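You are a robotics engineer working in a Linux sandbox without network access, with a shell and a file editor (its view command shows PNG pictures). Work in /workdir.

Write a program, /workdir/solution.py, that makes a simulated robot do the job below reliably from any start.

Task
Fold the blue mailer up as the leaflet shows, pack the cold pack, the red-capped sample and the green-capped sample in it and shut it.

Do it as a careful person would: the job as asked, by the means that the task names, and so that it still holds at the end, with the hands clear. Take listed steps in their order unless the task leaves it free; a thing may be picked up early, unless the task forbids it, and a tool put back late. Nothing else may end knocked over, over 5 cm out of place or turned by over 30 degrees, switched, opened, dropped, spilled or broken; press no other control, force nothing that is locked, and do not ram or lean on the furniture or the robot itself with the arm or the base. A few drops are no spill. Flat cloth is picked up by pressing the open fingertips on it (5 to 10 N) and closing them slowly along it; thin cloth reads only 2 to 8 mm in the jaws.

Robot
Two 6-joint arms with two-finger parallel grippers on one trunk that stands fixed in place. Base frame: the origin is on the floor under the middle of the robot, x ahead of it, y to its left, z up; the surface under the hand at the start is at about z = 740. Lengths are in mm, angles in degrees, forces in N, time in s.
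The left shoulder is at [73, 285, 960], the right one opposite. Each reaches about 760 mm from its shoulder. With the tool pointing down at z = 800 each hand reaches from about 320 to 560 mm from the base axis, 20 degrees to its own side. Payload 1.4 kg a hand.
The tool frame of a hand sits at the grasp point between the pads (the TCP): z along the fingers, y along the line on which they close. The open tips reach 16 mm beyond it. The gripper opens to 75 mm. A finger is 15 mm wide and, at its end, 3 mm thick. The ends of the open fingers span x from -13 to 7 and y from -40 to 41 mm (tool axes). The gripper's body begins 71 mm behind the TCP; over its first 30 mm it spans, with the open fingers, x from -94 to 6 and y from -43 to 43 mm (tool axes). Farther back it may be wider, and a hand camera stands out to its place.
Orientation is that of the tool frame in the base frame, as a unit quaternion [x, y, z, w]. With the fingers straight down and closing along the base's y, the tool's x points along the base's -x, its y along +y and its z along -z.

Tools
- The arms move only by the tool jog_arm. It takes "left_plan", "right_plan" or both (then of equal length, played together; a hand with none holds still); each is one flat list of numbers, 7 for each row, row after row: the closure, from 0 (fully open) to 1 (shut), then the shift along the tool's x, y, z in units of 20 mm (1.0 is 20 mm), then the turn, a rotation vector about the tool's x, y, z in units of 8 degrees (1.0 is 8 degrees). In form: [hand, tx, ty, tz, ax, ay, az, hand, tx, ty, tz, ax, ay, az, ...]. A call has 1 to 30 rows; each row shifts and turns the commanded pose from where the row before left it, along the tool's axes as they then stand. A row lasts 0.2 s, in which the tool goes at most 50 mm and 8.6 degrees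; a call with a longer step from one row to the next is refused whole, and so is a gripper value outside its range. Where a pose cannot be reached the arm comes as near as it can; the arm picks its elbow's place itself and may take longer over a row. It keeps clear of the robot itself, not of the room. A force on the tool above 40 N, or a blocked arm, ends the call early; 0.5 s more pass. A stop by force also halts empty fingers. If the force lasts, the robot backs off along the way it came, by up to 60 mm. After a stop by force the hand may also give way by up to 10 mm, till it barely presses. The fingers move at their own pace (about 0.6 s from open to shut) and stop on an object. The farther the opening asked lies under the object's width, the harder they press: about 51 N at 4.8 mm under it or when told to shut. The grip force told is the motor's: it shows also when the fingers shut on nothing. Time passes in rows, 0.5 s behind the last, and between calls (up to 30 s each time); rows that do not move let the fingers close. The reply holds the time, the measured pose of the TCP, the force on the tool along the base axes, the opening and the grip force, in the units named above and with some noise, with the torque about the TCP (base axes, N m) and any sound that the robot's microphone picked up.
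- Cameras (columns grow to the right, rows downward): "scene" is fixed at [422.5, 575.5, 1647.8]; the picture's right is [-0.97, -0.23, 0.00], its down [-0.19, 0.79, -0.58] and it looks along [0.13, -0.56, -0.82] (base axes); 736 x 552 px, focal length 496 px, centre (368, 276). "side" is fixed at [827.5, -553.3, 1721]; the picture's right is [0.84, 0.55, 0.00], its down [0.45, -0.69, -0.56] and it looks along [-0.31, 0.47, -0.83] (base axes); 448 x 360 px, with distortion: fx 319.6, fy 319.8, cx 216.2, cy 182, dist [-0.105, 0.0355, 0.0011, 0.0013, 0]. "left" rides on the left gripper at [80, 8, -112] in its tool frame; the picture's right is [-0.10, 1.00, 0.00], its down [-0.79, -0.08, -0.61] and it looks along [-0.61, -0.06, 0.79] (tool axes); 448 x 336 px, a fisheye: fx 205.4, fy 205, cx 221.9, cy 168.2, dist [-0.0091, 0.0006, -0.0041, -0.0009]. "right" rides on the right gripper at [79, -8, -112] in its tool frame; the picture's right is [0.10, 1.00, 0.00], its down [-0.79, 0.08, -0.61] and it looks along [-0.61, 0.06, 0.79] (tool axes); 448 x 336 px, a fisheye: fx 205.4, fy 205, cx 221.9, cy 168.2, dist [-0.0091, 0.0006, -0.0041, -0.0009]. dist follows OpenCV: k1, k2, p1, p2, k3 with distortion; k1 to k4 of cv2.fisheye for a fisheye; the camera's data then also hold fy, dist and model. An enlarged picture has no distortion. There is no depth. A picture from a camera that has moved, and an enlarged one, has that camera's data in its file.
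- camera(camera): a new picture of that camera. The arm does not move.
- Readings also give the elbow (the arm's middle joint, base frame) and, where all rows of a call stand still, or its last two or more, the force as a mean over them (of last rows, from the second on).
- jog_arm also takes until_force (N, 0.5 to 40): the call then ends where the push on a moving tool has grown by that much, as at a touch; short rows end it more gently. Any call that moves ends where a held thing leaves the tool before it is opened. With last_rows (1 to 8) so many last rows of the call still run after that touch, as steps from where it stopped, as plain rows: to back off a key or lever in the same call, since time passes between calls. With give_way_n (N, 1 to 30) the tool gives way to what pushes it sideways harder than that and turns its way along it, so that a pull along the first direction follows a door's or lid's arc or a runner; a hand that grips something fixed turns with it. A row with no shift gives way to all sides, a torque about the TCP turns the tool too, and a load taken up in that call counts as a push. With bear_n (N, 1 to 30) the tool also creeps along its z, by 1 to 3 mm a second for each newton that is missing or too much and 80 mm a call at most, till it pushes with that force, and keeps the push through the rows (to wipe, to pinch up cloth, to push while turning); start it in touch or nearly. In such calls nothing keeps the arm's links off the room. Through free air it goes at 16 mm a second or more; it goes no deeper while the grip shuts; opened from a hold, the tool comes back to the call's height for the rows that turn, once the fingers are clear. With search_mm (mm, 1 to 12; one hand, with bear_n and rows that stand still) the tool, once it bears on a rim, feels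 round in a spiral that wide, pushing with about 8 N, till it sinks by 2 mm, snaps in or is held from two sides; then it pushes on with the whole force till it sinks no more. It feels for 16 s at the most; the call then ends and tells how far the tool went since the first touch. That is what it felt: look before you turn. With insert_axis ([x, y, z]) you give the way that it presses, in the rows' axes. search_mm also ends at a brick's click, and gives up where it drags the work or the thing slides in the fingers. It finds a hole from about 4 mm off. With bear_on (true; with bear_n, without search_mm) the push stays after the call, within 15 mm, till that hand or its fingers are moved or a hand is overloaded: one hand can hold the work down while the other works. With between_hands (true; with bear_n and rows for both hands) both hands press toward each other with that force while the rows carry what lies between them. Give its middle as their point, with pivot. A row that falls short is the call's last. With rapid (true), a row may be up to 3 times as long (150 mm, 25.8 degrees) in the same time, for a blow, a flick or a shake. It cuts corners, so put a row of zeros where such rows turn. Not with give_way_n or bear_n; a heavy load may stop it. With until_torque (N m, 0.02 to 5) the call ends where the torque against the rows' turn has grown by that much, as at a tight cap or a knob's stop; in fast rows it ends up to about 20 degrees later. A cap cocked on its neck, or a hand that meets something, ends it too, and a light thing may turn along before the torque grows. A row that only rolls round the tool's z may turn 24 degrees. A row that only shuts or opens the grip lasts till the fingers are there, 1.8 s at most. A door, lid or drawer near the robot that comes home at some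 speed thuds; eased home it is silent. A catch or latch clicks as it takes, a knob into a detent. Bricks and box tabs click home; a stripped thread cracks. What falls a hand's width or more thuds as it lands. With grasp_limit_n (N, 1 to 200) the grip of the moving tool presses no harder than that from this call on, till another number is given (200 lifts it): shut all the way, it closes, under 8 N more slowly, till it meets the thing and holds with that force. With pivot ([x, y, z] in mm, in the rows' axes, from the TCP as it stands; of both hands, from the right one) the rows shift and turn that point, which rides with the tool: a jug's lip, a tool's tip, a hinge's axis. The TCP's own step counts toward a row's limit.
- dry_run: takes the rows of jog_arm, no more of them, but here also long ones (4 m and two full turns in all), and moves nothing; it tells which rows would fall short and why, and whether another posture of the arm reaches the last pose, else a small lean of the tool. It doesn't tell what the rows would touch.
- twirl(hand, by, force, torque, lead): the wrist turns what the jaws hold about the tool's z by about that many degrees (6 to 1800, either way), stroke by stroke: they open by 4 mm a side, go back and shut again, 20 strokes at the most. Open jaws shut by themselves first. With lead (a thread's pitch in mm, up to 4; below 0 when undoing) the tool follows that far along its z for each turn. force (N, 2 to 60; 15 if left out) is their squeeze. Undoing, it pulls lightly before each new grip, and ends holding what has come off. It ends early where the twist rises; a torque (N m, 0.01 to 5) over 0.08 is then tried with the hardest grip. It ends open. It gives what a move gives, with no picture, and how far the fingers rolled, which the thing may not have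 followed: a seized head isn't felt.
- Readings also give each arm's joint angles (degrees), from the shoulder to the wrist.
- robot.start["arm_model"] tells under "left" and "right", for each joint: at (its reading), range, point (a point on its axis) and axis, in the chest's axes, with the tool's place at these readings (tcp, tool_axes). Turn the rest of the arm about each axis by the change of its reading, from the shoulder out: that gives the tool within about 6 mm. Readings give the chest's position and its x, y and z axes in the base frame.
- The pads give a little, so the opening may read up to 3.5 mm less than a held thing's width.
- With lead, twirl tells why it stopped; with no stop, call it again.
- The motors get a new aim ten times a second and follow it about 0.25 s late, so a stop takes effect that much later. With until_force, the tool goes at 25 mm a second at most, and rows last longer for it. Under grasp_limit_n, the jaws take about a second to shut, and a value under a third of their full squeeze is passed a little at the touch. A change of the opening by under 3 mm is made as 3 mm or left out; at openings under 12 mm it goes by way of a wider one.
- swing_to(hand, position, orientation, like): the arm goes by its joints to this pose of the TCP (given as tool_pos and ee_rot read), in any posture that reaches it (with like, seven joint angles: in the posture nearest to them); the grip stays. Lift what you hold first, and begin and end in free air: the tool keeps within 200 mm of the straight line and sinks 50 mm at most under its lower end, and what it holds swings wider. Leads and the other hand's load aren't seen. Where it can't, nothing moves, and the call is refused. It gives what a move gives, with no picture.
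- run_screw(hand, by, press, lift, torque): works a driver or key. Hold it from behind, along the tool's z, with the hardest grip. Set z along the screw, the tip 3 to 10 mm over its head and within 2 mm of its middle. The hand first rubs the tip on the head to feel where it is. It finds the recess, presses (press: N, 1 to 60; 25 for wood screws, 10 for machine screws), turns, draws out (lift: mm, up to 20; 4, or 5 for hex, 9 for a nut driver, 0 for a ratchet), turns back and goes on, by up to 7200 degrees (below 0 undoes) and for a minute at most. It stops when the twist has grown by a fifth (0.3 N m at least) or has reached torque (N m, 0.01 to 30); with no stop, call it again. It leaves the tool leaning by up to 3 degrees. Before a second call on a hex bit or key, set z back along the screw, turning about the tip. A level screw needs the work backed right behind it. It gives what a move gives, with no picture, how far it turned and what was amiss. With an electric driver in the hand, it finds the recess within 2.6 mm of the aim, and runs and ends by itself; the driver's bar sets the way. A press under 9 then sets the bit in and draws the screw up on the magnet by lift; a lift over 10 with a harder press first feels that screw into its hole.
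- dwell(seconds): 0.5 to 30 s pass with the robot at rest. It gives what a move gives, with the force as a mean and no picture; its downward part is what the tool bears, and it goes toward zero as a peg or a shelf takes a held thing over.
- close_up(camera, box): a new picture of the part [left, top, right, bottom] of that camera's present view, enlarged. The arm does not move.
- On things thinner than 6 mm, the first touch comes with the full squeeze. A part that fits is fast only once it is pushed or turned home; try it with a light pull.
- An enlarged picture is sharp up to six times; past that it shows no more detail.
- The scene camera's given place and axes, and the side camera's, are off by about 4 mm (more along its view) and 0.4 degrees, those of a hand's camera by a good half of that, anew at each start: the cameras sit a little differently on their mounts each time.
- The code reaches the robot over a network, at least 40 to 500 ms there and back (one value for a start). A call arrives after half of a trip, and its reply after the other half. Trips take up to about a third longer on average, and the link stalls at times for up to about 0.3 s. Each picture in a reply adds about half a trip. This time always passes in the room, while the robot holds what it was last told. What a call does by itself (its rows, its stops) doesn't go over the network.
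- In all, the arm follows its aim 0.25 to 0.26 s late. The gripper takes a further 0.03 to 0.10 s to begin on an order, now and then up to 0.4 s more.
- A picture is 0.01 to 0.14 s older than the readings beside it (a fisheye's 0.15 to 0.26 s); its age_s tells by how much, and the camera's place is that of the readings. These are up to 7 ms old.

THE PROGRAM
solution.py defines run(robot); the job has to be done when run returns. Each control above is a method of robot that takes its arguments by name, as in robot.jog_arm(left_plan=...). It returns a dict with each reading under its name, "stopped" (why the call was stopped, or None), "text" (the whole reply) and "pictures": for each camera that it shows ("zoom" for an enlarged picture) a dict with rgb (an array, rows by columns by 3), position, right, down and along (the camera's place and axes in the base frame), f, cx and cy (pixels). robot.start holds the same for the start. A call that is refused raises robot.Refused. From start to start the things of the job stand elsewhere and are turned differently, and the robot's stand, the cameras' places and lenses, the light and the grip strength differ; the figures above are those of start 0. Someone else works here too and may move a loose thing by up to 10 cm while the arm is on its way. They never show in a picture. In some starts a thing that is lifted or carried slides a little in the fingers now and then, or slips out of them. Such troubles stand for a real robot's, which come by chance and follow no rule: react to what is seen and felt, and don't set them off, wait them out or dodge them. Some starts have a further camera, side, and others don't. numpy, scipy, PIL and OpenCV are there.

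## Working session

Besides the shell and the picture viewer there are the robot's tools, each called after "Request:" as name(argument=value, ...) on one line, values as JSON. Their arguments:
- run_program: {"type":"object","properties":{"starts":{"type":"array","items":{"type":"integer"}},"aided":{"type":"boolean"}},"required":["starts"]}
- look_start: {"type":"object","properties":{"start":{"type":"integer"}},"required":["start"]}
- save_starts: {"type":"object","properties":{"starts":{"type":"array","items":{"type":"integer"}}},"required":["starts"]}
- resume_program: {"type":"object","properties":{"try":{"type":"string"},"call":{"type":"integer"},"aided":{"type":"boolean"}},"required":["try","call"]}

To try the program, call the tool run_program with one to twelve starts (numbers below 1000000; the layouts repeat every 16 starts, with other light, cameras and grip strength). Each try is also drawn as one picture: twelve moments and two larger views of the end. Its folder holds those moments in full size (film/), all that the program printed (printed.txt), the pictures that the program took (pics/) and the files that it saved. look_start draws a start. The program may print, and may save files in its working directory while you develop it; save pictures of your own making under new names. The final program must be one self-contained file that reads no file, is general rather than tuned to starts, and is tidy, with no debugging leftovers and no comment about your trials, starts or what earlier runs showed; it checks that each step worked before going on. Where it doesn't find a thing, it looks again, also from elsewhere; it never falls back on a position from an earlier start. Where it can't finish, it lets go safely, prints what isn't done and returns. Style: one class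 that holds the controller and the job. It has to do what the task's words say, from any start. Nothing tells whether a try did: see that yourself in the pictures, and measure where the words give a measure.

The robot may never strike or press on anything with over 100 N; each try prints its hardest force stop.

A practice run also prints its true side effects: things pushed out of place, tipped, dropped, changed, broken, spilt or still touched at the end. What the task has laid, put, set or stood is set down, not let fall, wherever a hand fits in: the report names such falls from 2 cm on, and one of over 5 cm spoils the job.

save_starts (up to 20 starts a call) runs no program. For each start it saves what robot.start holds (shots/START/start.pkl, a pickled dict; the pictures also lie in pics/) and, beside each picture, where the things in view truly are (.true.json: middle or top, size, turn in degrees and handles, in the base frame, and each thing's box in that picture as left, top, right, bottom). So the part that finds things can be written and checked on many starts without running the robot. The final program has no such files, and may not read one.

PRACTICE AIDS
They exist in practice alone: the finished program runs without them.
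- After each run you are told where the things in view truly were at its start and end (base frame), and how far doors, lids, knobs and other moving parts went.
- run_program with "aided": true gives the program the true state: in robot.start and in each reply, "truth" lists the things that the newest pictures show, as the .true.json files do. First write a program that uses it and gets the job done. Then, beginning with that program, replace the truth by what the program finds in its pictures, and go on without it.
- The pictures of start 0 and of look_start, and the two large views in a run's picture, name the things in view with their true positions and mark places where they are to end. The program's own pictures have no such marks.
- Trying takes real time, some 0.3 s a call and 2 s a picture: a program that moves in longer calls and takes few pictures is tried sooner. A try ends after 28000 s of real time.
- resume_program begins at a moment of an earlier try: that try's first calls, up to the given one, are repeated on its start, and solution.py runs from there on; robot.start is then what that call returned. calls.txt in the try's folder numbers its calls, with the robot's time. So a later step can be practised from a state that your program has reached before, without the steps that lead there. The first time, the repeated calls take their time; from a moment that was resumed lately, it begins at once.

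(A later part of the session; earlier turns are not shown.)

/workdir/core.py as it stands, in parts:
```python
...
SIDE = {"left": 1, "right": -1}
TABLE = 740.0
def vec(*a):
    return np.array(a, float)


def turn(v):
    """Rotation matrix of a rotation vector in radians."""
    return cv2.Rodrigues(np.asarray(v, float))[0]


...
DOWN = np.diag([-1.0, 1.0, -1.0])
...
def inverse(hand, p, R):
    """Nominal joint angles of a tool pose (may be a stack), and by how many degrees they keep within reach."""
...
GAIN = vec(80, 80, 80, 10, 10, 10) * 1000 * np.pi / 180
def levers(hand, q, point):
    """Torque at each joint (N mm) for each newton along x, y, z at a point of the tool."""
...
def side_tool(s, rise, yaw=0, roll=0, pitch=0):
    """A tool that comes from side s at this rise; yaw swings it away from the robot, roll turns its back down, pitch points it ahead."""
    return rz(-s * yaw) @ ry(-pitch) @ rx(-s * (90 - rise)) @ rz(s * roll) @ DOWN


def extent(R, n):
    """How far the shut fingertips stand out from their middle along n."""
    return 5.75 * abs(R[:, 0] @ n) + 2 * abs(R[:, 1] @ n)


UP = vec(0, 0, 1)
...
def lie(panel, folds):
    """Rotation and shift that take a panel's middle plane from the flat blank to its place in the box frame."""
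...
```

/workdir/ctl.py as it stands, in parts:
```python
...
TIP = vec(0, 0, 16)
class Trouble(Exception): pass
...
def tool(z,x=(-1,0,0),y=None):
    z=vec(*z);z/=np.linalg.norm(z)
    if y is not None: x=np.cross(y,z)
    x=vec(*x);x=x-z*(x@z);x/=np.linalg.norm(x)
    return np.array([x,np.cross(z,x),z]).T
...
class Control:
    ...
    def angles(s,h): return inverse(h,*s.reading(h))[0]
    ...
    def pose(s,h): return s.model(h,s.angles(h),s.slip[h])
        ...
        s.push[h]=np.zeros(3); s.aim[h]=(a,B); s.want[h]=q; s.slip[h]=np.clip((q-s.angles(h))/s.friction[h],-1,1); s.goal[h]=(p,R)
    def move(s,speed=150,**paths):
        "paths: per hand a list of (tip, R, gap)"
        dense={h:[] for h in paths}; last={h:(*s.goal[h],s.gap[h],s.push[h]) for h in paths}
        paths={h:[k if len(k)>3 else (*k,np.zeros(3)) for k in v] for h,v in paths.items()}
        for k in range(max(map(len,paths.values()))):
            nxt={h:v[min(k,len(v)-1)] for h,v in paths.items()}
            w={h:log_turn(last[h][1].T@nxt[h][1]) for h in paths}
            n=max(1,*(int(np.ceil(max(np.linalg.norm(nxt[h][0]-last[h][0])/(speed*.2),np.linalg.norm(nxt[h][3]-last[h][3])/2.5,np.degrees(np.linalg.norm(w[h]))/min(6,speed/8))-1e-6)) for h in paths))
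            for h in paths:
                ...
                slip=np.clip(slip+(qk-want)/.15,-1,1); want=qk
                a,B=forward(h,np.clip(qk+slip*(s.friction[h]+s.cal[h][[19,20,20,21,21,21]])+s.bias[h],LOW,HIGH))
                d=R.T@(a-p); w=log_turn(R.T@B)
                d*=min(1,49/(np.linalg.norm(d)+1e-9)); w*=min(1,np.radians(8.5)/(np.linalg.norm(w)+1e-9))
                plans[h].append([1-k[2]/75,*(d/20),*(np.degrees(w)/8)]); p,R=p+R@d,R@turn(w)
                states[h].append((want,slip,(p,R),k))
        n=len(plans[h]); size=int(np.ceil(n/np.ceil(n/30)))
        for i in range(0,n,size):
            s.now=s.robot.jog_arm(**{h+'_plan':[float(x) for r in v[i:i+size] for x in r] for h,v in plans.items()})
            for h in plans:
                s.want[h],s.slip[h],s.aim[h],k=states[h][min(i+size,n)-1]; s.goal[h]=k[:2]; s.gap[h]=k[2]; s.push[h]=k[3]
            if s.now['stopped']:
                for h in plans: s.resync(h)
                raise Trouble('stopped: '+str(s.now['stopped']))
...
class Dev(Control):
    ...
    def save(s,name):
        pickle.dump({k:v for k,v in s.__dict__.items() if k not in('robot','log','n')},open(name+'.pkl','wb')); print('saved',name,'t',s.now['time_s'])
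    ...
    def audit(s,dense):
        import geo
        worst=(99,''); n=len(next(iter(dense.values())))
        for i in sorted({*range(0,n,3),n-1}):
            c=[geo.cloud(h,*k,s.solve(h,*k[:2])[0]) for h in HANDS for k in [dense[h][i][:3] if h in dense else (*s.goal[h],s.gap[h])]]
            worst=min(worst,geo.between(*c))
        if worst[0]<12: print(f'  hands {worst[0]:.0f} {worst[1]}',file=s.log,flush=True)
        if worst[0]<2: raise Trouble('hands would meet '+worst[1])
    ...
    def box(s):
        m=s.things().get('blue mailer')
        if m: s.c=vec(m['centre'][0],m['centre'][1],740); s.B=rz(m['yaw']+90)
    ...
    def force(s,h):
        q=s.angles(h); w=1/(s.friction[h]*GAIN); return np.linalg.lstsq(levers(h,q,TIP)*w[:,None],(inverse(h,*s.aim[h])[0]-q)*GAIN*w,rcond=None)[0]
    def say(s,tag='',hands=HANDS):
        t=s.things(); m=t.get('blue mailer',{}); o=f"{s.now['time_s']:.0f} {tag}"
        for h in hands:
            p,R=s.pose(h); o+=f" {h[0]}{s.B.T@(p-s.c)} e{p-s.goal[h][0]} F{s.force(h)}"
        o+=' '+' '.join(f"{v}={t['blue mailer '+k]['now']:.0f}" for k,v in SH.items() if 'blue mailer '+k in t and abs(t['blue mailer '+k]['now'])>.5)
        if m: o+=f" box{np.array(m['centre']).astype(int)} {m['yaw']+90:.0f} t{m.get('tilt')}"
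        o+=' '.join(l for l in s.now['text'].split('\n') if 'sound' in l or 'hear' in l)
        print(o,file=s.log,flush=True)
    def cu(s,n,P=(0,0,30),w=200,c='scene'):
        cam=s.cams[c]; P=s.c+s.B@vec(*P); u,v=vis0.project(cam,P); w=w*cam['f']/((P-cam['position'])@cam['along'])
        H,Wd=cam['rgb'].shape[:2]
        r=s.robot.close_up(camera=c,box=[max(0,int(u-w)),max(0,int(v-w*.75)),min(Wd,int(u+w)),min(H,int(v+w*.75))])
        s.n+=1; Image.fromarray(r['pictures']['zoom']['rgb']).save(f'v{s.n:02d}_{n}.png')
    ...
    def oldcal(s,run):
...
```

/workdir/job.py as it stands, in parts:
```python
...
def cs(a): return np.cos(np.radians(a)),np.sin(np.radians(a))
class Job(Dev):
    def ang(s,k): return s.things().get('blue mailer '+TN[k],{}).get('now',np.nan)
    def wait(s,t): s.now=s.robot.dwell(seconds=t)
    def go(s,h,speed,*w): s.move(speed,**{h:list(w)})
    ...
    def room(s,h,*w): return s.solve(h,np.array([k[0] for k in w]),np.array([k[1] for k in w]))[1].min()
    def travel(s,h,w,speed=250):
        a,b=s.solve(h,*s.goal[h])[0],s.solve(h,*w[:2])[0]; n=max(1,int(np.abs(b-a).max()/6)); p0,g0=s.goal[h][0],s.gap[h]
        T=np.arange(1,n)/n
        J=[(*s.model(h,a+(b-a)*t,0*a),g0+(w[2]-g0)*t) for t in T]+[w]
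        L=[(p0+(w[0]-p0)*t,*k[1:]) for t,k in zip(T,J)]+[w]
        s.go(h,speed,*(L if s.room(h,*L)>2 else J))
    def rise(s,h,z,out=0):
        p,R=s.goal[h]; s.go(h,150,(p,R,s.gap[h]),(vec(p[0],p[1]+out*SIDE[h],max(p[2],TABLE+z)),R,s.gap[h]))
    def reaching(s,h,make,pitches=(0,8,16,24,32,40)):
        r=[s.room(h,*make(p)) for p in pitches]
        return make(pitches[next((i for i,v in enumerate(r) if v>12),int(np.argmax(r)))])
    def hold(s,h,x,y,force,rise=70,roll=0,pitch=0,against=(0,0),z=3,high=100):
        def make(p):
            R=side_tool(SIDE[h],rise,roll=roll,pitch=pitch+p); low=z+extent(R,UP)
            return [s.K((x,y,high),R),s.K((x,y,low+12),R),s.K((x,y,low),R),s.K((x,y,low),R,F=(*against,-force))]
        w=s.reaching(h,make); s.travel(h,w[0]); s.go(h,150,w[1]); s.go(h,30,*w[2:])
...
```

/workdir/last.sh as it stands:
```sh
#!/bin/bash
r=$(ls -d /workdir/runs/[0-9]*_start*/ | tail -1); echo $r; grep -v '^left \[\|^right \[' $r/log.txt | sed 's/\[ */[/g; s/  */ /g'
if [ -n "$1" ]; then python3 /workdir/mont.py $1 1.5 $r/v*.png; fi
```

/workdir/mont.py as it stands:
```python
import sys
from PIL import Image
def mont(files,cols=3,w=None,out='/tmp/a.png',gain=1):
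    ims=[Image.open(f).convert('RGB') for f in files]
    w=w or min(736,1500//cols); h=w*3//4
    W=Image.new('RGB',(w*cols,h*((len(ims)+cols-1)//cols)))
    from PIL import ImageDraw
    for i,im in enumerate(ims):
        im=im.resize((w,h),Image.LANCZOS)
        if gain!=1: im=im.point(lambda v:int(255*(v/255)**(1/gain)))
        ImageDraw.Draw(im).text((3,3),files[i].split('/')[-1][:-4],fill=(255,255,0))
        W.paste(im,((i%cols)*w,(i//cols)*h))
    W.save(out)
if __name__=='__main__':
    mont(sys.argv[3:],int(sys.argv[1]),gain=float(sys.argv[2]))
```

Request:
resume_program(try="026_start6", call=4, aided=true)

```text
start 6: the program ran to its end; ended at 260 s after 168 calls; force stops 0; side effects: lab box is still touched; picture: runs/027_start6/film.png
truly, at the start (base frame, mm): blue mailer middle [399.0, 61.0, 741.0], turned -90.0 degrees; cold pack middle [406.0, 515.0, 748.0], turned 102.0 degrees; blue mailer inside top [403.0, 61.0, 743.0], turned -90.0 degrees; red-capped sample middle [334.0, -288.0, 748.0], turned -31.0 degrees; green-capped sample middle [502.0, -273.0, 748.0], turned -165.0 degrees; blue mailer left front ear middle [302.0, 184.0, 741.0], turned to -0.0 degrees (shut 90.0, open 0.0); blue mailer right front ear middle [302.0, -62.0, 741.0], turned to -0.0 degrees (shut 90.0, open 0.0); blue mailer front wall middle [301.0, 61.0, 741.0], turned to 0.0 degrees (shut 90.0, open 0.0); blue mailer left outer wall middle [399.0, 196.0, 741.0], turned to 0.0 degrees (shut 90.0, open 0.0); blue mailer left wall top middle [399.0, 236.0, 741.0], turned to 0.0 degrees (shut 90.0, open 0.0); blue mailer right outer wall middle [399.0, -74.0, 741.0], turned to 0.0 degrees (shut 90.0, open 0.0); blue mailer right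 wall top middle [399.0, -114.0, 741.0], turned to 0.0 degrees (shut 90.0, open 0.0); blue mailer left inner wall middle [399.0, 275.0, 741.0], turned to 0.0 degrees (shut 90.0, open 0.0); blue mailer right inner wall middle [399.0, -153.0, 741.0], turned to 0.0 degrees (shut 90.0, open 0.0); blue mailer left back ear middle [496.0, 184.0, 741.0], turned to 0.0 degrees (shut 90.0, open 0.0); blue mailer back wall middle [497.0, 61.0, 741.0], turned to -0.0 degrees (shut 90.0, open 0.0)
truly, at the end (base frame, mm): blue mailer middle [399.0, 64.0, 741.0], turned -90.0 degrees; cold pack middle [406.0, 515.0, 748.0], turned 102.0 degrees; blue mailer inside top [403.0, 64.0, 743.0], turned -90.0 degrees; red-capped sample middle [334.0, -288.0, 748.0], turned -31.0 degrees; green-capped sample middle [502.0, -273.0, 748.0], turned -165.0 degrees; blue mailer left inner wall middle [400.0, 278.0, 742.0], turned to 0.4 degrees (shut 90.0, open 0.0); blue mailer left wall top middle [400.0, 238.0, 742.0], turned to 0.2 degrees (shut 90.0, open 0.0); blue mailer left outer wall middle [400.0, 199.0, 741.0], turned to 0.0 degrees (shut 90.0, open 0.0); blue mailer front wall middle [302.0, 64.0, 741.0], turned to 0.0 degrees (shut 90.0, open 0.0); blue mailer back wall middle [498.0, 63.0, 741.0], turned to 0.0 degrees (shut 90.0, open 0.0); blue mailer left front ear middle [303.0, 186.0, 742.0], turned to 0.0 degrees (shut 90.0, open 0.0); blue mailer left back ear middle [496.0, 186.0, 741.0], turned to 0.0 degrees (shut 90.0, open 0.0); blue mailer right outer wall middle [399.0, -71.0, 741.0], turned to 0.0 degrees (shut 90.0, open 0.0); blue mailer right front ear middle [302.0, -59.0, 742.0], turned to 0.0 degrees (shut 90.0, open 0.0); blue mailer right back ear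 middle [496.0, -59.0, 742.0], turned to 0.0 degrees (shut 90.0, open 0.0); blue mailer lid middle [594.0, 63.0, 742.0], turned to -0.0 degrees (shut 90.0, open 0.0)
truly, parts that move: blue mailer left front ear turns from 90 (shut) to 0 (open) degrees: -0 at the start, -0 to -0 on the way, 0 at the end; blue mailer right front ear turns from 90 (shut) to 0 (open) degrees: -0 at the start, -0 to -0 on the way, 0 at the end; blue mailer front wall turns from 90 (shut) to 0 (open) degrees: 0 at the start, 0 to 0 on the way, 0 at the end; blue mailer left outer wall turns from 90 (shut) to 0 (open) degrees: 0 at the start, 0 to 2.7 on the way, 0 at the end; blue mailer left wall top turns from 90 (shut) to 0 (open) degrees: 0 at the start, -0.1 to 3.8 on the way, 0.2 at the end; blue mailer right outer wall turns from 90 (shut) to 0 (open) degrees: 0 at the start, 0 to 0 on the way, 0 at the end; blue mailer right wall top turns from 90 (shut) to 0 (open) degrees: 0 at the start, 0 to 0 on the way, 0 at the end; blue mailer left inner wall turns from 90 (shut) to 0 (open) degrees: 0 at the start, 0 to 4 on the way, 0.4 at the end
```

```bash
cd /workdir; ./last.sh | cut -c1-300
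```

```text
/workdir/runs/027_start6/
8 3 4 20 h 0.0 0.0 0.0 z -0.8 2.8 6.1 y 2.2 -6.5 F[-6.5 -8.5]
8 5 4 20 h 0.0 2.4 7.2 z -0.6 2.4 7.1 y -3.0 -3.4 F[-7.5 -7.2]
8 8 4 20 h 0.3 3.2 6.6 z -0.7 2.8 6.4 y -3.9 -4.4 F[-10.3 -6.7]
8 12 4 20 h -0.0 2.1 6.1 z -0.4 2.5 6.6 y -5.5 -5.9 F[-14. -6.9]
2 3 4 20 h -0.1 3.1 5.8 z -1.3 2.5 5.0 y -1.7 -2.0 F[-5.4 -7.9]
2 5 4 20 h -0.1 2.6 7.2 z -1.4 2.1 6.5 y -2.1 -2.8 F[-7.3 -6.8]
2 8 4 20 h 0.8 4.4 9.1 z -1.3 3.0 7.7 y -3.0 -3.9 F[-10.2 -7.1]
2 12 4 20 h 1.7 4.7 10.3 z -1.0 2.3 7.9 y -4.4 -5.3 F[-14. -6.8]
-3 3 4 20 h -0.1 3.6 6.9 z -1.4 2.5 5.8 y -0.6 -1.3 F[-5.4 -6.5]
-3 5 4 20 h -0.0 4.1 7.5 z -1.2 3.2 6.6 y -1.6 -2.2 F[-7.2 -6.5]
-3 8 4 20 h 2.2 4.0 10.0 z -1.7 0.5 6.1 y -2.1 -3.2 F[-10.1 -6.1]
-3 12 4 20 h 0.4 4.2 9.1 z -1.4 2.9 7.7 y -3.8 -4.6 F[-13.8 -6.2]
14 3 4 20 h 1.4 3.6 8.5 z -0.3 2.4 7.4 y -0.7 -1.8 F[-6.1 -6.9]
14 5 4 20 h 0.0 2.9 7.4 z -0.1 3.2 7.6 y -1.9 -2.3 F[-8. -7.4]
14 8 4 20 h -0.1 1.7 7.7 z -0.0 2.4 8.1 y -2.6 -3.4 F[-10.9 -7.6]
14 12 4 20 h 0.7 3.0 8.1 z 0.1 3.0 8.1 y -4.1 -4.9 F[-14.7 -8. ]
8 5 4 5 h 0.1 3.6 6.6 z -0.6 3.4 6.6 y -1.5 -2.0 F[-7.9 -9.1]
8 5 4 50 h 0.1 3.0 7.4 z -0.8 2.9 6.7 y -1.5 -2.3 F[-7.9 -8.4]
8 5 1.5 20 h 1.6 5.6 10.6 z -1.1 3.4 8.4 y -1.3 -1.8 F[-6.5 -3.8]
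8 5 9 20 h 0.9 4.4 8.6 z -1.6 3.1 7.1 y -1.9 -1.7 F[-10.1 -11.1]
8 8 4 5 h -0.1 2.5 6.6 z -0.6 2.2 6.4 y -2.8 -2.9 F[-10.5 -7.3]
8 8 4 50 h 0.4 2.8 8.0 z -0.7 2.1 7.2 y -2.6 -2.9 F[-10.6 -7.5]
8 8 1.5 20 h 0.5 2.6 7.3 z -0.5 2.2 6.5 y -2.1 -2.3 F[-9.3 -4.4]
8 8 9 20 h 0.8 2.4 6.9 z -1.2 1.3 6.0 y -3.1 -2.6 F[-12.9 -11.3]
```

```bash
cd /workdir
python3 - <<'E'
s=open('/workdir/ctl.py').read()
s=s.replace("def move(s,speed=150,**paths):","def move(s,speed=150,grip=None,**paths):")
s=s.replace("for h,v in plans.items()})\n","for h,v in plans.items()},**({'grasp_limit_n':grip} if grip else {}))\n")
open('/workdir/ctl.py','w').write(s)
s=open('/workdir/job.py').read()
i=s.index('    def hold(')
s=s[:i]+'''    def hold(s,h,x,y,force=18,rise=70,pitch=0,against=(0,0),high=130):
        def make(p):
            R=side_tool(SIDE[h],rise,pitch=pitch+p); low=3+extent(R,UP)
            return [s.K((x,y,high),R),s.K((x,y,low+12),R),s.K((x,y,low),R),s.K((x,y,low),R,F=(*against,-force))]
        w=s.reaching(h,make); s.travel(h,w[0]); s.go(h,150,w[1]); s.go(h,30,*w[2:])
    def brace(s,h,x,y):
        p,R=s.goal[h]; s.go(h,60,(p,R,s.gap[h],vec(*(s.B@vec(x,y,0))[:2],s.push[h][2])))
    def park(s,h,z=170):
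        s.rise(h,z); s.travel(h,(vec(330,300*SIDE[h],TABLE+190),DOWN,s.gap[h]))
    def press_to(s,h,w,m,n=3):
        "push on along m till the tip is there"
        m=s.B@m; p,R,gap,F=w
        for i in range(n):
            miss=(p-s.pose(h)[0])@m
            if abs(miss)<1: break
            J=levers(h,s.angles(h),TIP)@m; F=F+m*np.clip(miss/np.radians(J@(J/GAIN)),-2,2); s.go(h,60,(p,R,gap,F))
        return F@m
    def pry(s,h,o,d,L,moment,top,wide=55,lean=0):
        "o: point on the crease, d: the way the flap lies"
        o,d=vec(*o,0),vec(*d,0); cam=vec(-1,0,0) if d[1] else vec(0,SIDE[h],0)
        def arcs(p,N):
            R=turn(np.cross(UP,cam)*np.radians(p+lean))@tool(-UP*cs(8)[0]-d*cs(8)[1],cam); f=np.sign(R[:,1]@d); low=5.75*abs(R[2,0])+.3
            K=lambda u,z,fu=0,fz=0,gap=wide:s.K(o+d*u+UP*(z+low),R,gap,f,d*fu+UP*fz)
            def at(a,load=1,gap=None):
                c,n=cs(a); rho=L-np.interp(a,(62,82),(0,15)); off=np.interp(a,(40,80),(0,1.5)); push=load*np.interp(a,(0,20,35,55,70),(N,N*.8,3,1,0))
                t=load*moment*np.interp(a,(0,90,170),(.15,1,1.7))/rho
                return K(rho*c+off*n,rho*n-off*c+off,-push*c-t*n,-push*n+t*c,np.interp(a,(60,90),(wide,32)) if gap is None else gap)
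            return K,at
        p=next((p for p in (0,8,16,24,32) if s.room(h,arcs(p,0)[0](L+10,90),*map(arcs(p,0)[1],(0,45,90,top)))>12),32)
        s.travel(h,arcs(p,0)[0](L+10,110))
        for N in (6,8,5,7):
            K,at=arcs(p,N); s.go(h,150,K(L+8,12)); s.go(h,30,K(L+6,0),K(L+6,0,0,-3)); s.go(h,20,K(L,0,-4,-3),K(L,0,-N-2,-3),*map(at,range(0,25,3))); s.say('24',[h])
            if (s.pose(h)[0]-s.goal[h][0])@s.B@d>-7: break
            s.go(h,60,K(L-5,40),K(L+8,40))
        else: raise Trouble('flap did not lift')
        s.go(h,30,*map(at,range(27,83,5))); s.say('82',[h])
        return at
    def flip(s,h,o,d,L,moment,top,hold=6,**k):
        at=s.pry(h,o,d,L,moment,top,**k); s.go(h,50,*map(at,np.linspace(86,top,12))); s.say('top',[h])
        f=s.press_to(h,at(top),-vec(*d,0)*cs(top)[1]+UP*cs(top)[0]); s.wait(hold); s.say(f'held {f:.1f}',[h])
        s.go(h,60,*[at(a,0,32) for a in np.linspace(top,70,10)]); s.rise(h,120); s.say('done',[])
    def ear(s,h,top=160,wall=84,hold=6,z=38,rho=44):
        e=SIDE[h]; R=side_tool(e,90,roll=40,pitch=8)
        def at(a,clear=0,dz=0):
            Q,t=lie(('front ear',e),{'front':wall,('front ear',e):a}); m=Q[:,2]
            return s.K(t+Q@vec(-61.5-z,e*(95+rho),-1.5-clear-extent(R,m))+UP*dz,R,0,F=m*(0 if clear else 35*np.interp(a,(0,90,170),(.15,1,1.7))/rho)),m
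        s.travel(h,at(0,16,80)[0]); s.go(h,100,at(0,16)[0]); s.go(h,50,*[at(a)[0] for a in np.linspace(0,top,20)]); s.say('top',[h])
        f=s.press_to(h,*at(top)); s.wait(hold); s.say(f'held {f:.1f}',[h]); s.cu('ear')
        s.go(h,60,*[at(a,2)[0] for a in np.linspace(top,70,10)]); s.rise(h,120); s.say('done',[])
    def strip(s,h):
        e=SIDE[h]; at=s.pry(h,(0,e*175),(0,e),75,40,82); w=at(82,1,0); s.move(40,15,**{h:[w]}); s.wait(.5); s.say(f"pinched {s.now[h+'_finger_gap']}",[h])
        pitch=np.degrees(np.arcsin((s.B.T@w[1])[0,2]))
        def on(al,phi,gap=0,out=0):
            Q,t=lie(('inner',e),{('outer',e):al,('top',e):(phi-al)/2,('inner',e):(phi-al)/2})
            return s.K(t+Q@vec(0,e*(235+out),0),side_tool(e,phi,pitch=pitch),gap)
        s.go(h,50,*[on(al,np.interp(al,(0,40,80),(82,62,62))) for al in range(5,81,5)]); s.say('up',[h]); s.wait(3); s.cu('strip')
        s.go(h,60,on(65,58),on(50,54)); s.go(h,60,on(50,54,30),on(50,54,30,40)); s.say('done',[])
'''
open('/workdir/job.py','w').write(s)
E
cat > solution.py <<'E'
import sys; sys.path.insert(0,'/workdir')
from job import *
def run(robot):
    s=Job(robot); s.oldcal('005_start6'); K=s.K
    try:
        s.travel('left',K((-60,260,150),DOWN,75))
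        s.hold('right',48,-30,20,against=(-3,0)); s.save('s0')
        s.flip('left',(-61.5,50),(-1,0),73,100,142,wide=70); s.brace('right',0,0); s.box(); s.save('s1')
        s.ear('left'); s.box(); s.save('s2')
        s.brace('right',0,3); s.flip('left',(82,95),(0,1),57.4,35,152); s.box(); s.save('s3'); s.cu('end')
    except Trouble as e: print(e)
E
cat > calls.sh <<'E'
#!/bin/bash
r=$(ls -d /workdir/runs/[0-9]*_start*/ | tail -1); grep saved $r/printed.txt | while read a n t v; do echo -n "$n:$(awk -v v=$v '$2==v{k=$1} END{print k}' $r/calls.txt) "; done; echo
E
chmod +x calls.sh; sed -i '$a /workdir/calls.sh' last.sh
```

```text
(no output)
```

Request:
run_program(starts=[6], aided=true)

```text
start 6: the program ran to its end; ended at 44 s after 20 calls; force stops 1, the hardest at 40 N; side effects: lab box is still touched; picture: runs/028_start6/film.png
truly, at the start (base frame, mm): blue mailer middle [399.0, 61.0, 741.0], turned -90.0 degrees; cold pack middle [406.0, 515.0, 748.0], turned 102.0 degrees; blue mailer inside top [403.0, 61.0, 743.0], turned -90.0 degrees; red-capped sample middle [334.0, -288.0, 748.0], turned -31.0 degrees; green-capped sample middle [502.0, -273.0, 748.0], turned -165.0 degrees; blue mailer left front ear middle [302.0, 184.0, 741.0], turned to -0.0 degrees (shut 90.0, open 0.0); blue mailer right front ear middle [302.0, -62.0, 741.0], turned to -0.0 degrees (shut 90.0, open 0.0); blue mailer front wall middle [301.0, 61.0, 741.0], turned to 0.0 degrees (shut 90.0, open 0.0); blue mailer left outer wall middle [399.0, 196.0, 741.0], turned to 0.0 degrees (shut 90.0, open 0.0); blue mailer left wall top middle [399.0, 236.0, 741.0], turned to 0.0 degrees (shut 90.0, open 0.0); blue mailer right outer wall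 middle [399.0, -74.0, 741.0], turned to 0.0 degrees (shut 90.0, open 0.0); blue mailer right wall top middle [399.0, -114.0, 741.0], turned to 0.0 degrees (shut 90.0, open 0.0); blue mailer left inner wall middle [399.0, 275.0, 741.0], turned to 0.0 degrees (shut 90.0, open 0.0); blue mailer right inner wall middle [399.0, -153.0, 741.0], turned to 0.0 degrees (shut 90.0, open 0.0); blue mailer left back ear middle [496.0, 184.0, 741.0], turned to 0.0 degrees (shut 90.0, open 0.0); blue mailer back wall middle [497.0, 61.0, 741.0], turned to -0.0 degrees (shut 90.0, open 0.0)
truly, at the end (base frame, mm): blue mailer middle [400.0, 61.0, 741.0], turned -91.0 degrees; cold pack middle [406.0, 515.0, 748.0], turned 102.0 degrees; blue mailer inside top [404.0, 61.0, 743.0], turned -91.0 degrees; red-capped sample middle [334.0, -288.0, 748.0], turned -31.0 degrees; green-capped sample middle [502.0, -273.0, 748.0], turned -165.0 degrees; blue mailer front wall middle [303.0, 63.0, 742.0], turned to 0.1 degrees (shut 90.0, open 0.0); blue mailer back wall middle [499.0, 60.0, 742.0], turned to 0.0 degrees (shut 90.0, open 0.0); blue mailer left front ear middle [306.0, 186.0, 742.0], turned to 0.0 degrees (shut 90.0, open 0.0); blue mailer right back ear middle [495.0, -63.0, 742.0], turned to 0.1 degrees (shut 90.0, open 0.0); blue mailer right outer wall middle [398.0, -74.0, 742.0], turned to 0.2 degrees (shut 90.0, open 0.0); blue mailer left outer wall middle [403.0, 196.0, 742.0], turned to 0.1 degrees (shut 90.0, open 0.0); blue mailer right wall top middle [398.0, -113.0, 742.0], turned to -0.1 degrees (shut 90.0, open 0.0); blue mailer lid middle [595.0, 58.0, 742.0], turned to -0.0 degrees (shut 90.0, open 0.0); blue mailer right front ear middle [302.0, -60.0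, 742.0], turned to 0.0 degrees (shut 90.0, open 0.0); blue mailer left back ear middle [499.0, 182.0, 742.0], turned to 0.0 degrees (shut 90.0, open 0.0); blue mailer left wall top middle [403.0, 236.0, 742.0], turned to -0.0 degrees (shut 90.0, open 0.0)
truly, parts that move: blue mailer left front ear turns from 90 (shut) to 0 (open) degrees: -0 at the start, -0 to -0 on the way, 0 at the end; blue mailer right front ear turns from 90 (shut) to 0 (open) degrees: -0 at the start, -0 to -0 on the way, 0 at the end; blue mailer front wall turns from 90 (shut) to 0 (open) degrees: 0 at the start, 0 to 0.6 on the way, 0.1 at the end; blue mailer left outer wall turns from 90 (shut) to 0 (open) degrees: 0 at the start, 0 to 0.2 on the way, 0.1 at the end; blue mailer left wall top turns from 90 (shut) to 0 (open) degrees: 0 at the start, 0 to 0 on the way, -0 at the end; blue mailer right outer wall turns from 90 (shut) to 0 (open) degrees: 0 at the start, 0 to 0.2 on the way, 0.2 at the end; blue mailer right wall top turns from 90 (shut) to 0 (open) degrees: 0 at the start, -0.1 to 0 on the way, -0.1 at the end; blue mailer left inner wall turns from 90 (shut) to 0 (open) degrees: 0 at the start, 0 to 0 on the way, -0 at the end
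saved s0 t 8.8
stopped: stopped in row 14 (right hand): the force on the tool passed its limit at 40 N (the readings are from after the stop); the commanded pose is now the measured one
```

```bash
cd /workdir; ./last.sh 2 | cut -c1-300
```

```text
/workdir/runs/028_start6/
20 24 l[-72.3 37.5 38.7] e[21.2 -12.5 3.8] F[0.3 0.7 1.7] box[399 61 741] 0 t0
28 24 l[-65.5 37.7 41.6] e[28. -12.3 6.7] F[-0.3 0.4 2.1] box[401 62 741] -1 t0
36 24 l[-74.9 39.9 38.8] e[18.6 -10.1 4. ] F[-0.3 0.5 2.8] F=1 box[401 62 741] -1 t0
s0:4 Traceback (most recent call last):
  File "/workdir/mont.py", line 15, in <module>
    mont(sys.argv[3:],int(sys.argv[1]),gain=float(sys.argv[2]))
    ~~~~^^^^^^^^^^^^^^^^^^^^^^^^^^^^^^^^^^^^^^^^^^^^^^^^^^^^^^^
  File "/workdir/mont.py", line 4, in mont
    ims=[Image.open(f).convert('RGB') for f in files]
         ~~~~~~~~~~^^^
    fp = builtins.open(filename, "rb")
FileNotFoundError: [Errno 2] No such file or directory: '/workdir/runs/028_start6//v*.png'
```

```bash
cd /workdir; ls runs/028_start6/film; cat runs/028_start6/calls.txt | tail -5; python3 mont.py 2 1.5 $(ls runs/028_start6/film/* | tail -4)
```

```text
00_0s.png
01_6s.png
02_6s.png
03_13s.png
04_20s.png
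05_20s.png
06_28s.png
07_28s.png
08_36s.png
09_44s.png
10_44s.png
11_44s.png
16 36.3 s jog_arm
17 37.8 s jog_arm
18 38.7 s jog_arm
19 40.4 s jog_arm
20 44.2 s jog_arm
```

View /workdir/runs/028_start6/film.png

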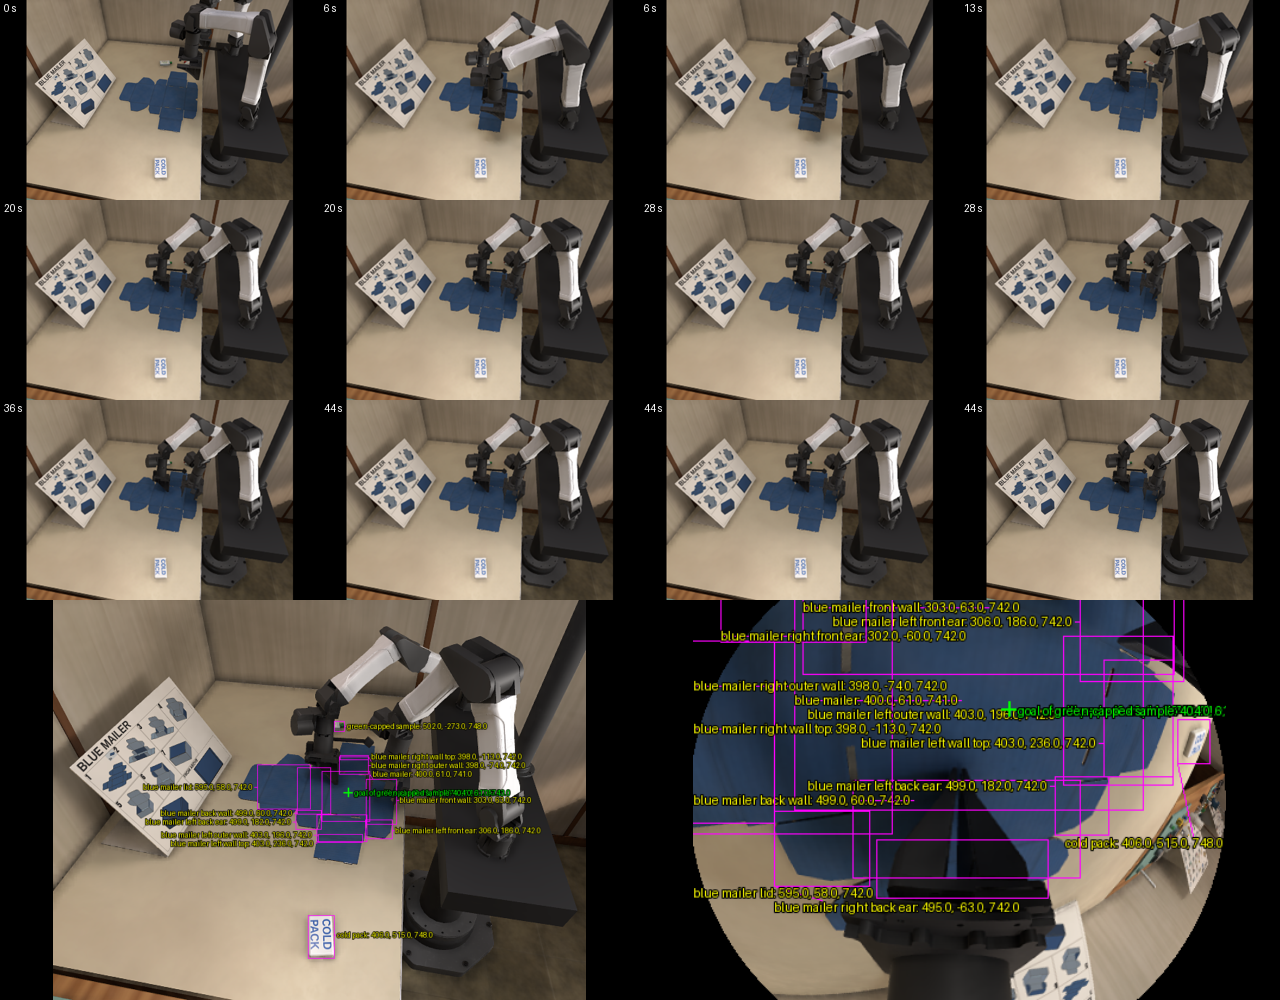

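```bash
cd /workdir; cat > solution.py <<'E'
import sys; sys.path.insert(0,'/workdir')
from job import *
def run(robot):
    s=Job(robot,load='/workdir/runs/028_start6/s0.pkl'); h='left'; d=vec(-1,0,0); o=vec(-61.5,40,0); L=73
    H=lambda:s.ang('front')*73*np.pi/180
    first=True
    for tilt,N,gap in [(8,6,70),(8,10,70),(2,6,0),(2,10,0),(14,8,70)]:
        R=tool(-UP*cs(tilt)[0]-d*cs(tilt)[1],(0,1,0)); f=np.sign(R[:,1]@d); s.box()
        K=lambda u,z,fu=0,fz=0:s.K(o+d*(u+(2 if gap==0 else 0))+UP*(z+.3),R,gap,f,d*fu+UP*fz)
        if first: s.travel(h,K(L+10,60)); first=False
        s.go(h,80,K(L+8,14)); s.go(h,30,K(L+6,0),K(L+6,0,0,-3)); s.go(h,20,K(L,0,-4,-3),K(L,0,-N-2,-3))
        out=[]
        for z in (0,2,4,6,9,12,16):
            c,n=cs(np.degrees(np.arcsin(z/L))); s.go(h,20,K(L*c,z,-N*c,-N*n)); e=s.pose(h)[0]-s.goal[h][0]
            out.append(f'{z}: h{H():.1f} z{e[2]+z:.1f} x{e[0]:.1f} y{e[1]:.1f} Fz{s.force(h)[2]:.1f}')
            if e[0]>12: break
        print(tilt,N,gap,*out,sep=' | ',file=s.log,flush=True); s.say('',['right'])
        s.go(h,60,K(L+8,20))
        if H()>.3: s.go(h,80,K(L-12,20),K(L-12,3,0,-3),K(L-12,20)); 
E
```

```text
(no output)
```

Request:
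resume_program(try="028_start6", call=4, aided=true)

```text
start 6: the program ran to its end; ended at 75 s after 52 calls; force stops 0; side effects: lab box is still touched; picture: runs/029_start6/film.png
truly, at the start (base frame, mm): blue mailer middle [399.0, 61.0, 741.0], turned -90.0 degrees; cold pack middle [406.0, 515.0, 748.0], turned 102.0 degrees; blue mailer inside top [403.0, 61.0, 743.0], turned -90.0 degrees; red-capped sample middle [334.0, -288.0, 748.0], turned -31.0 degrees; green-capped sample middle [502.0, -273.0, 748.0], turned -165.0 degrees; blue mailer left front ear middle [302.0, 184.0, 741.0], turned to -0.0 degrees (shut 90.0, open 0.0); blue mailer right front ear middle [302.0, -62.0, 741.0], turned to -0.0 degrees (shut 90.0, open 0.0); blue mailer front wall middle [301.0, 61.0, 741.0], turned to 0.0 degrees (shut 90.0, open 0.0); blue mailer left outer wall middle [399.0, 196.0, 741.0], turned to 0.0 degrees (shut 90.0, open 0.0); blue mailer left wall top middle [399.0, 236.0, 741.0], turned to 0.0 degrees (shut 90.0, open 0.0); blue mailer right outer wall middle [399.0, -74.0, 741.0], turned to 0.0 degrees (shut 90.0, open 0.0); blue mailer right wall top middle [399.0, -114.0, 741.0], turned to 0.0 degrees (shut 90.0, open 0.0); blue mailer left inner wall middle [399.0, 275.0, 741.0], turned to 0.0 degrees (shut 90.0, open 0.0); blue mailer right inner wall middle [399.0, -153.0, 741.0], turned to 0.0 degrees (shut 90.0, open 0.0); blue mailer left back ear middle [496.0, 184.0, 741.0], turned to 0.0 degrees (shut 90.0, open 0.0); blue mailer back wall middle [497.0, 61.0, 741.0], turned to -0.0 degrees (shut 90.0, open 0.0)
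truly, at the end (base frame, mm): blue mailer middle [409.0, 62.0, 741.0], turned -94.0 degrees; cold pack middle [406.0, 515.0, 748.0], turned 102.0 degrees; blue mailer inside top [413.0, 62.0, 743.0], turned -94.0 degrees; red-capped sample middle [334.0, -288.0, 748.0], turned -31.0 degrees; green-capped sample middle [502.0, -273.0, 748.0], turned -165.0 degrees; blue mailer front wall middle [311.0, 70.0, 742.0], turned to -0.0 degrees (shut 90.0, open 0.0); blue mailer back wall middle [507.0, 55.0, 741.0], turned to 0.0 degrees (shut 90.0, open 0.0); blue mailer left front ear middle [322.0, 192.0, 742.0], turned to -0.0 degrees (shut 90.0, open 0.0); blue mailer right back ear middle [496.0, -67.0, 742.0], turned to 0.0 degrees (shut 90.0, open 0.0); blue mailer right outer wall middle [399.0, -72.0, 742.0], turned to 0.1 degrees (shut 90.0, open 0.0); blue mailer right wall top middle [396.0, -112.0, 742.0], turned to -0.0 degrees (shut 90.0, open 0.0); blue mailer left outer wall middle [419.0, 197.0, 742.0], turned to 0.3 degrees (shut 90.0, open 0.0); blue mailer lid middle [603.0, 48.0, 742.0], turned to -0.0 degrees (shut 90.0, open 0.0); blue mailer right front ear middle [303.0, -53.0, 742.0], turned to 0.0 degrees (shut 90.0, open 0.0); blue mailer right lid wing middle [595.0, -66.0, 742.0], turned to 0.0 degrees (shut 90.0, open 0.0); blue mailer left back ear middle [514.0, 178.0, 742.0], turned to 0.1 degrees (shut 90.0, open 0.0)
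truly, parts that move: blue mailer left front ear turns from 90 (shut) to 0 (open) degrees: -0 at the start, -0 to -0 on the way, -0 at the end; blue mailer right front ear turns from 90 (shut) to 0 (open) degrees: -0 at the start, -0 to -0 on the way, 0 at the end; blue mailer front wall turns from 90 (shut) to 0 (open) degrees: 0 at the start, 0 to 10.2 on the way, -0 at the end; blue mailer left outer wall turns from 90 (shut) to 0 (open) degrees: 0 at the start, 0 to 0.4 on the way, 0.3 at the end; blue mailer left wall top turns from 90 (shut) to 0 (open) degrees: 0 at the start, -0.1 to 0 on the way, -0.1 at the end; blue mailer right outer wall turns from 90 (shut) to 0 (open) degrees: 0 at the start, 0 to 0.3 on the way, 0.1 at the end; blue mailer right wall top turns from 90 (shut) to 0 (open) degrees: 0 at the start, 0 to 0 on the way, -0 at the end; blue mailer left inner wall turns from 90 (shut) to 0 (open) degrees: 0 at the start, 0 to 0 on the way, -0 at the end
```

```bash
cd /workdir; ./last.sh | cut -c1-400
```

```text
/workdir/runs/029_start6/
8 | 6 | 70 | 0: h1.8 z1.3 x3.9 y1.4 Fz3.1 | 2: h2.7 z2.1 x3.9 y1.4 Fz3.7 | 4: h3.6 z2.8 x3.9 y1.4 Fz4.1 | 6: h5.2 z4.6 x3.7 y1.2 Fz3.4 | 9: h7.3 z6.5 x3.4 y1.2 Fz3.5 | 12: h9.8 z9.8 x3.2 y1.0 Fz2.7 | 16: h11.6 z11.8 x2.3 y1.0 Fz4.0
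25 r[45.2 -37.1 -2.3] e[-2.8 -7.1 -6. ] F[-3.8 0.6 -21.5] F=9 box[399 61 742] 0 t0
8 | 10 | 70 | 0: h1.1 z1.8 x10.8 y6.7 Fz6.9 | 2: h1.7 z2.3 x10.8 y6.8 Fz7.1 | 4: h3.1 z3.6 x10.7 y6.6 Fz6.9 | 6: h4.2 z4.7 x10.6 y6.5 Fz6.6 | 9: h7.1 z7.6 x10.3 y6.5 Fz5.7 | 12: h9.0 z9.6 x9.8 y6.2 Fz5.2 | 16: h12.6 z13.2 x9.2 y6.0 Fz2.2
38 r[47.3 -38.4 -2.7] e[-0.7 -8.4 -6.4] F[-3.9 0.9 -21.3] F=10 box[404 62 742] -2 t0
2 | 6 | 0 | 0: h0.4 z-0.6 x4.9 y3.9 Fz5.8 | 2: h1.1 z0.2 x4.7 y4.1 Fz6.7 | 4: h2.5 z1.3 x4.7 y4.1 Fz6.4 | 6: h4.3 z3.5 x4.4 y4.1 Fz5.8 | 9: h0.6 z10.0 x20.7 y-9.9 Fz2.5
48 r[44. -38.1 -2.9] e[-0.3 -8.6 -6.5] F[-3.8 0.9 -21.2] box[404 62 741] -2 t0
2 | 10 | 0 | 0: h1.1 z1.0 x11.1 y5.2 Fz5.4 | 2: h1.1 z2.4 x11.3 y2.9 Fz4.9 | 4: h1.1 z18.6 x53.0 y-27.0 Fz-0.1
59 r[46.3 -39.1 -3. ] e[1.9 -9.7 -6.6] F[-4.1 1.1 -21.3] F=1 box[409 62 741] -4 t0
14 | 8 | 70 | 0: h1.5 z0.7 x5.0 y3.8 Fz5.7 | 2: h2.5 z1.5 x5.1 y3.7 Fz6.3 | 4: h3.3 z2.3 x4.9 y3.6 Fz6.2 | 6: h5.2 z4.3 x4.7 y3.4 Fz5.4 | 9: h7.6 z6.7 x4.5 y3.6 Fz5.0 | 12: h9.9 z9.1 x4.0 y3.1 Fz3.6 | 16: h13.0 z11.7 x3.4 y3.1 Fz2.5
74 r[42.9 -37.9 -3.1] e[2.1 -9.8 -6.7] F[-4. 1.2 -21.4] F=10 box[409 62 742] -4 t0
```

```bash
cd /workdir; python3 - <<'E'
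s=open('/workdir/job.py').read()
s=s.replace("s.go(h,20,K(L,0,-4,-3),K(L,0,-N-2,-3),*map(at,range(0,25,3))); s.say('24',[h])",
"s.go(h,20,K(L,0,-4,-3),K(L,0,-N-2,-3))\n            for a in ((0,),(2,),(5,),(8,11),(14,17,20,24)): s.go(h,15,*map(at,a))\n            s.say('24',[h])")
s=s.replace("rise=70,pitch=0,against","rise=70,pitch=0,roll=0,against").replace("R=side_tool(SIDE[h],rise,pitch=pitch+p); low","R=side_tool(SIDE[h],rise,roll=roll,pitch=pitch+p); low")
open('/workdir/job.py','w').write(s)
s=open('/workdir/ctl.py').read()
s=s.replace("worst[0]<12","worst[0]<20")
open('/workdir/ctl.py','w').write(s)
E
cat > solution.py <<'E'
import sys; sys.path.insert(0,'/workdir')
from job import *
def run(robot):
    s=Job(robot); s.oldcal('005_start6'); K=s.K
    try:
        s.travel('left',K((-60,260,150),DOWN,75))
        s.hold('right',48,-25,20,against=(-3,0),roll=-35); s.save('s0')
        s.flip('left',(-61.5,45),(-1,0),73,100,142,wide=70); s.brace('right',0,0); s.box(); s.save('s1')
        s.ear('left'); s.box(); s.save('s2')
        s.rise('right',20); s.hold('right',48,-35,against=(0,3),high=25); s.flip('left',(82,95),(0,1),57.4,35,152); s.box(); s.save('s3'); s.cu('end')
    except Trouble as e: print(e)
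E
```

```text
(no output)
```

Request:
run_program(starts=[6], aided=true)

```text
start 6: the program ran to its end; ended at 65 s after 41 calls; force stops 0; side effects: lab box is still touched; picture: runs/030_start6/film.png
truly, at the start (base frame, mm): blue mailer middle [399.0, 61.0, 741.0], turned -90.0 degrees; cold pack middle [406.0, 515.0, 748.0], turned 102.0 degrees; blue mailer inside top [403.0, 61.0, 743.0], turned -90.0 degrees; red-capped sample middle [334.0, -288.0, 748.0], turned -31.0 degrees; green-capped sample middle [502.0, -273.0, 748.0], turned -165.0 degrees; blue mailer left front ear middle [302.0, 184.0, 741.0], turned to -0.0 degrees (shut 90.0, open 0.0); blue mailer right front ear middle [302.0, -62.0, 741.0], turned to -0.0 degrees (shut 90.0, open 0.0); blue mailer front wall middle [301.0, 61.0, 741.0], turned to 0.0 degrees (shut 90.0, open 0.0); blue mailer left outer wall middle [399.0, 196.0, 741.0], turned to 0.0 degrees (shut 90.0, open 0.0); blue mailer left wall top middle [399.0, 236.0, 741.0], turned to 0.0 degrees (shut 90.0, open 0.0); blue mailer right outer wall middle [399.0, -74.0, 741.0], turned to 0.0 degrees (shut 90.0, open 0.0); blue mailer right wall top middle [399.0, -114.0, 741.0], turned to 0.0 degrees (shut 90.0, open 0.0); blue mailer left inner wall middle [399.0, 275.0, 741.0], turned to 0.0 degrees (shut 90.0, open 0.0); blue mailer right inner wall middle [399.0, -153.0, 741.0], turned to 0.0 degrees (shut 90.0, open 0.0); blue mailer left back ear middle [496.0, 184.0, 741.0], turned to 0.0 degrees (shut 90.0, open 0.0); blue mailer back wall middle [497.0, 61.0, 741.0], turned to -0.0 degrees (shut 90.0, open 0.0)
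truly, at the end (base frame, mm): blue mailer middle [402.0, 62.0, 741.0], turned -91.0 degrees; cold pack middle [406.0, 515.0, 748.0], turned 102.0 degrees; blue mailer inside top [406.0, 62.0, 743.0], turned -91.0 degrees; red-capped sample middle [334.0, -288.0, 748.0], turned -31.0 degrees; green-capped sample middle [502.0, -273.0, 748.0], turned -165.0 degrees; blue mailer back wall middle [500.0, 59.0, 741.0], turned to 0.0 degrees (shut 90.0, open 0.0); blue mailer front wall middle [305.0, 64.0, 742.0], turned to 0.2 degrees (shut 90.0, open 0.0); blue mailer left front ear middle [309.0, 187.0, 742.0], turned to 0.0 degrees (shut 90.0, open 0.0); blue mailer right back ear middle [496.0, -63.0, 742.0], turned to 0.0 degrees (shut 90.0, open 0.0); blue mailer right outer wall middle [399.0, -73.0, 742.0], turned to 0.0 degrees (shut 90.0, open 0.0); blue mailer right wall top middle [398.0, -113.0, 742.0], turned to -0.0 degrees (shut 90.0, open 0.0); blue mailer lid middle [597.0, 57.0, 742.0], turned to -0.0 degrees (shut 90.0, open 0.0); blue mailer left outer wall middle [406.0, 197.0, 742.0], turned to 0.1 degrees (shut 90.0, open 0.0); blue mailer left back ear middle [502.0, 182.0, 742.0], turned to 0.0 degrees (shut 90.0, open 0.0); blue mailer right front ear middle [303.0, -58.0, 742.0], turned to 0.0 degrees (shut 90.0, open 0.0); blue mailer right lid wing middle [594.0, -57.0, 742.0], turned to 0.0 degrees (shut 90.0, open 0.0)
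truly, parts that move: blue mailer left front ear turns from 90 (shut) to 0 (open) degrees: -0 at the start, -0 to -0 on the way, 0 at the end; blue mailer right front ear turns from 90 (shut) to 0 (open) degrees: -0 at the start, -0 to -0 on the way, 0 at the end; blue mailer front wall turns from 90 (shut) to 0 (open) degrees: 0 at the start, 0 to 5.2 on the way, 0.2 at the end; blue mailer left outer wall turns from 90 (shut) to 0 (open) degrees: 0 at the start, 0 to 0.2 on the way, 0.1 at the end; blue mailer left wall top turns from 90 (shut) to 0 (open) degrees: 0 at the start, 0 to 0 on the way, -0 at the end; blue mailer right outer wall turns from 90 (shut) to 0 (open) degrees: 0 at the start, 0 to 0.1 on the way, 0 at the end; blue mailer right wall top turns from 90 (shut) to 0 (open) degrees: 0 at the start, 0 to 0 on the way, -0 at the end; blue mailer left inner wall turns from 90 (shut) to 0 (open) degrees: 0 at the start, 0 to 0 on the way, -0 at the end
saved s0 t 9.6
flap did not lift
```

```bash
cd /workdir; ./last.sh 2 2>&1 | cut -c1-300
```

```text
/workdir/runs/030_start6/
25 24 l[-70.4 33.7 40.2] e[23.1 -11.3 5.3] F[0.1 0.4 0.9] box[400 61 741] 0 t0
38 24 l[-63.4 33.5 42.5] e[30.1 -11.5 7.6] F[0. 0.2 -0.5] box[401 62 741] -1 t0
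51 24 l[-73.3 34.6 39.3] e[20.2 -10.4 4.4] F[-0.3 0.6 1. ] box[401 62 741] -1 t0
64 24 l[-65.4 34. 42.1] e[28.1 -11. 7.2] F[-0.4 0.2 0.5] box[402 62 741] -1 t0
Traceback (most recent call last):
  File "/workdir/mont.py", line 15, in <module>
    mont(sys.argv[3:],int(sys.argv[1]),gain=float(sys.argv[2]))
    ~~~~^^^^^^^^^^^^^^^^^^^^^^^^^^^^^^^^^^^^^^^^^^^^^^^^^^^^^^^
  File "/workdir/mont.py", line 4, in mont
    ims=[Image.open(f).convert('RGB') for f in files]
         ~~~~~~~~~~^^^
FileNotFoundError: [Errno 2] No such file or directory: '/workdir/runs/030_start6//v*.png'
s0:4 
```

```bash
cd /workdir; cat > solution.py <<'E'
import sys; sys.path.insert(0,'/workdir')
from job import *
def run(robot):
    s=Job(robot,load='/workdir/runs/030_start6/s0.pkl'); h='left'; d=vec(-1,0,0); o=vec(-61.5,45,0); L=73
    H=lambda:s.ang('front')*73*np.pi/180
    first=True
    for tilt,N,gap in [(8,6,70),(14,6,70)]:
        R=tool(-UP*cs(tilt)[0]-d*cs(tilt)[1],(0,1,0)); f=np.sign(R[:,1]@d); s.box()
        K=lambda u,z,fu=0,fz=0:s.K(o+d*(u+(2 if gap==0 else 0))+UP*(z+.3),R,gap,f,d*fu+UP*fz)
        if first: s.travel(h,K(L+10,60)); first=False
        s.go(h,80,K(L+8,14)); s.go(h,30,K(L+6,0),K(L+6,0,0,-3)); s.go(h,20,K(L,0,-4,-3),K(L,0,-N-2,-3))
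        for a in (0,2,5,7,9,11,13,15,17,19,21,24,27,30):
            c,n=cs(a); s.go(h,15,K(L*c,L*n,-N*c,-N*n)); e=s.pose(h)[0]-s.goal[h][0]
            print(a,f'h{73*cs(s.ang("front"))[1]:.1f} z{e[2]+L*n:.1f} e{e}',s.force(h),(inverse(h,*s.aim[h])[0]-s.angles(h)),s.slip[h],s.now['left_finger_gap'],file=s.log,flush=True)
            if a==5:
                r=robot.close_up(camera='left',box=[90,130,360,330]); Image.fromarray(r['pictures']['zoom']['rgb']).save(f'v{tilt}.png')
            if e[0]>12: break
        s.go(h,60,K(L+8,50))
        if H()>3: break
E
```

```text
(no output)
```

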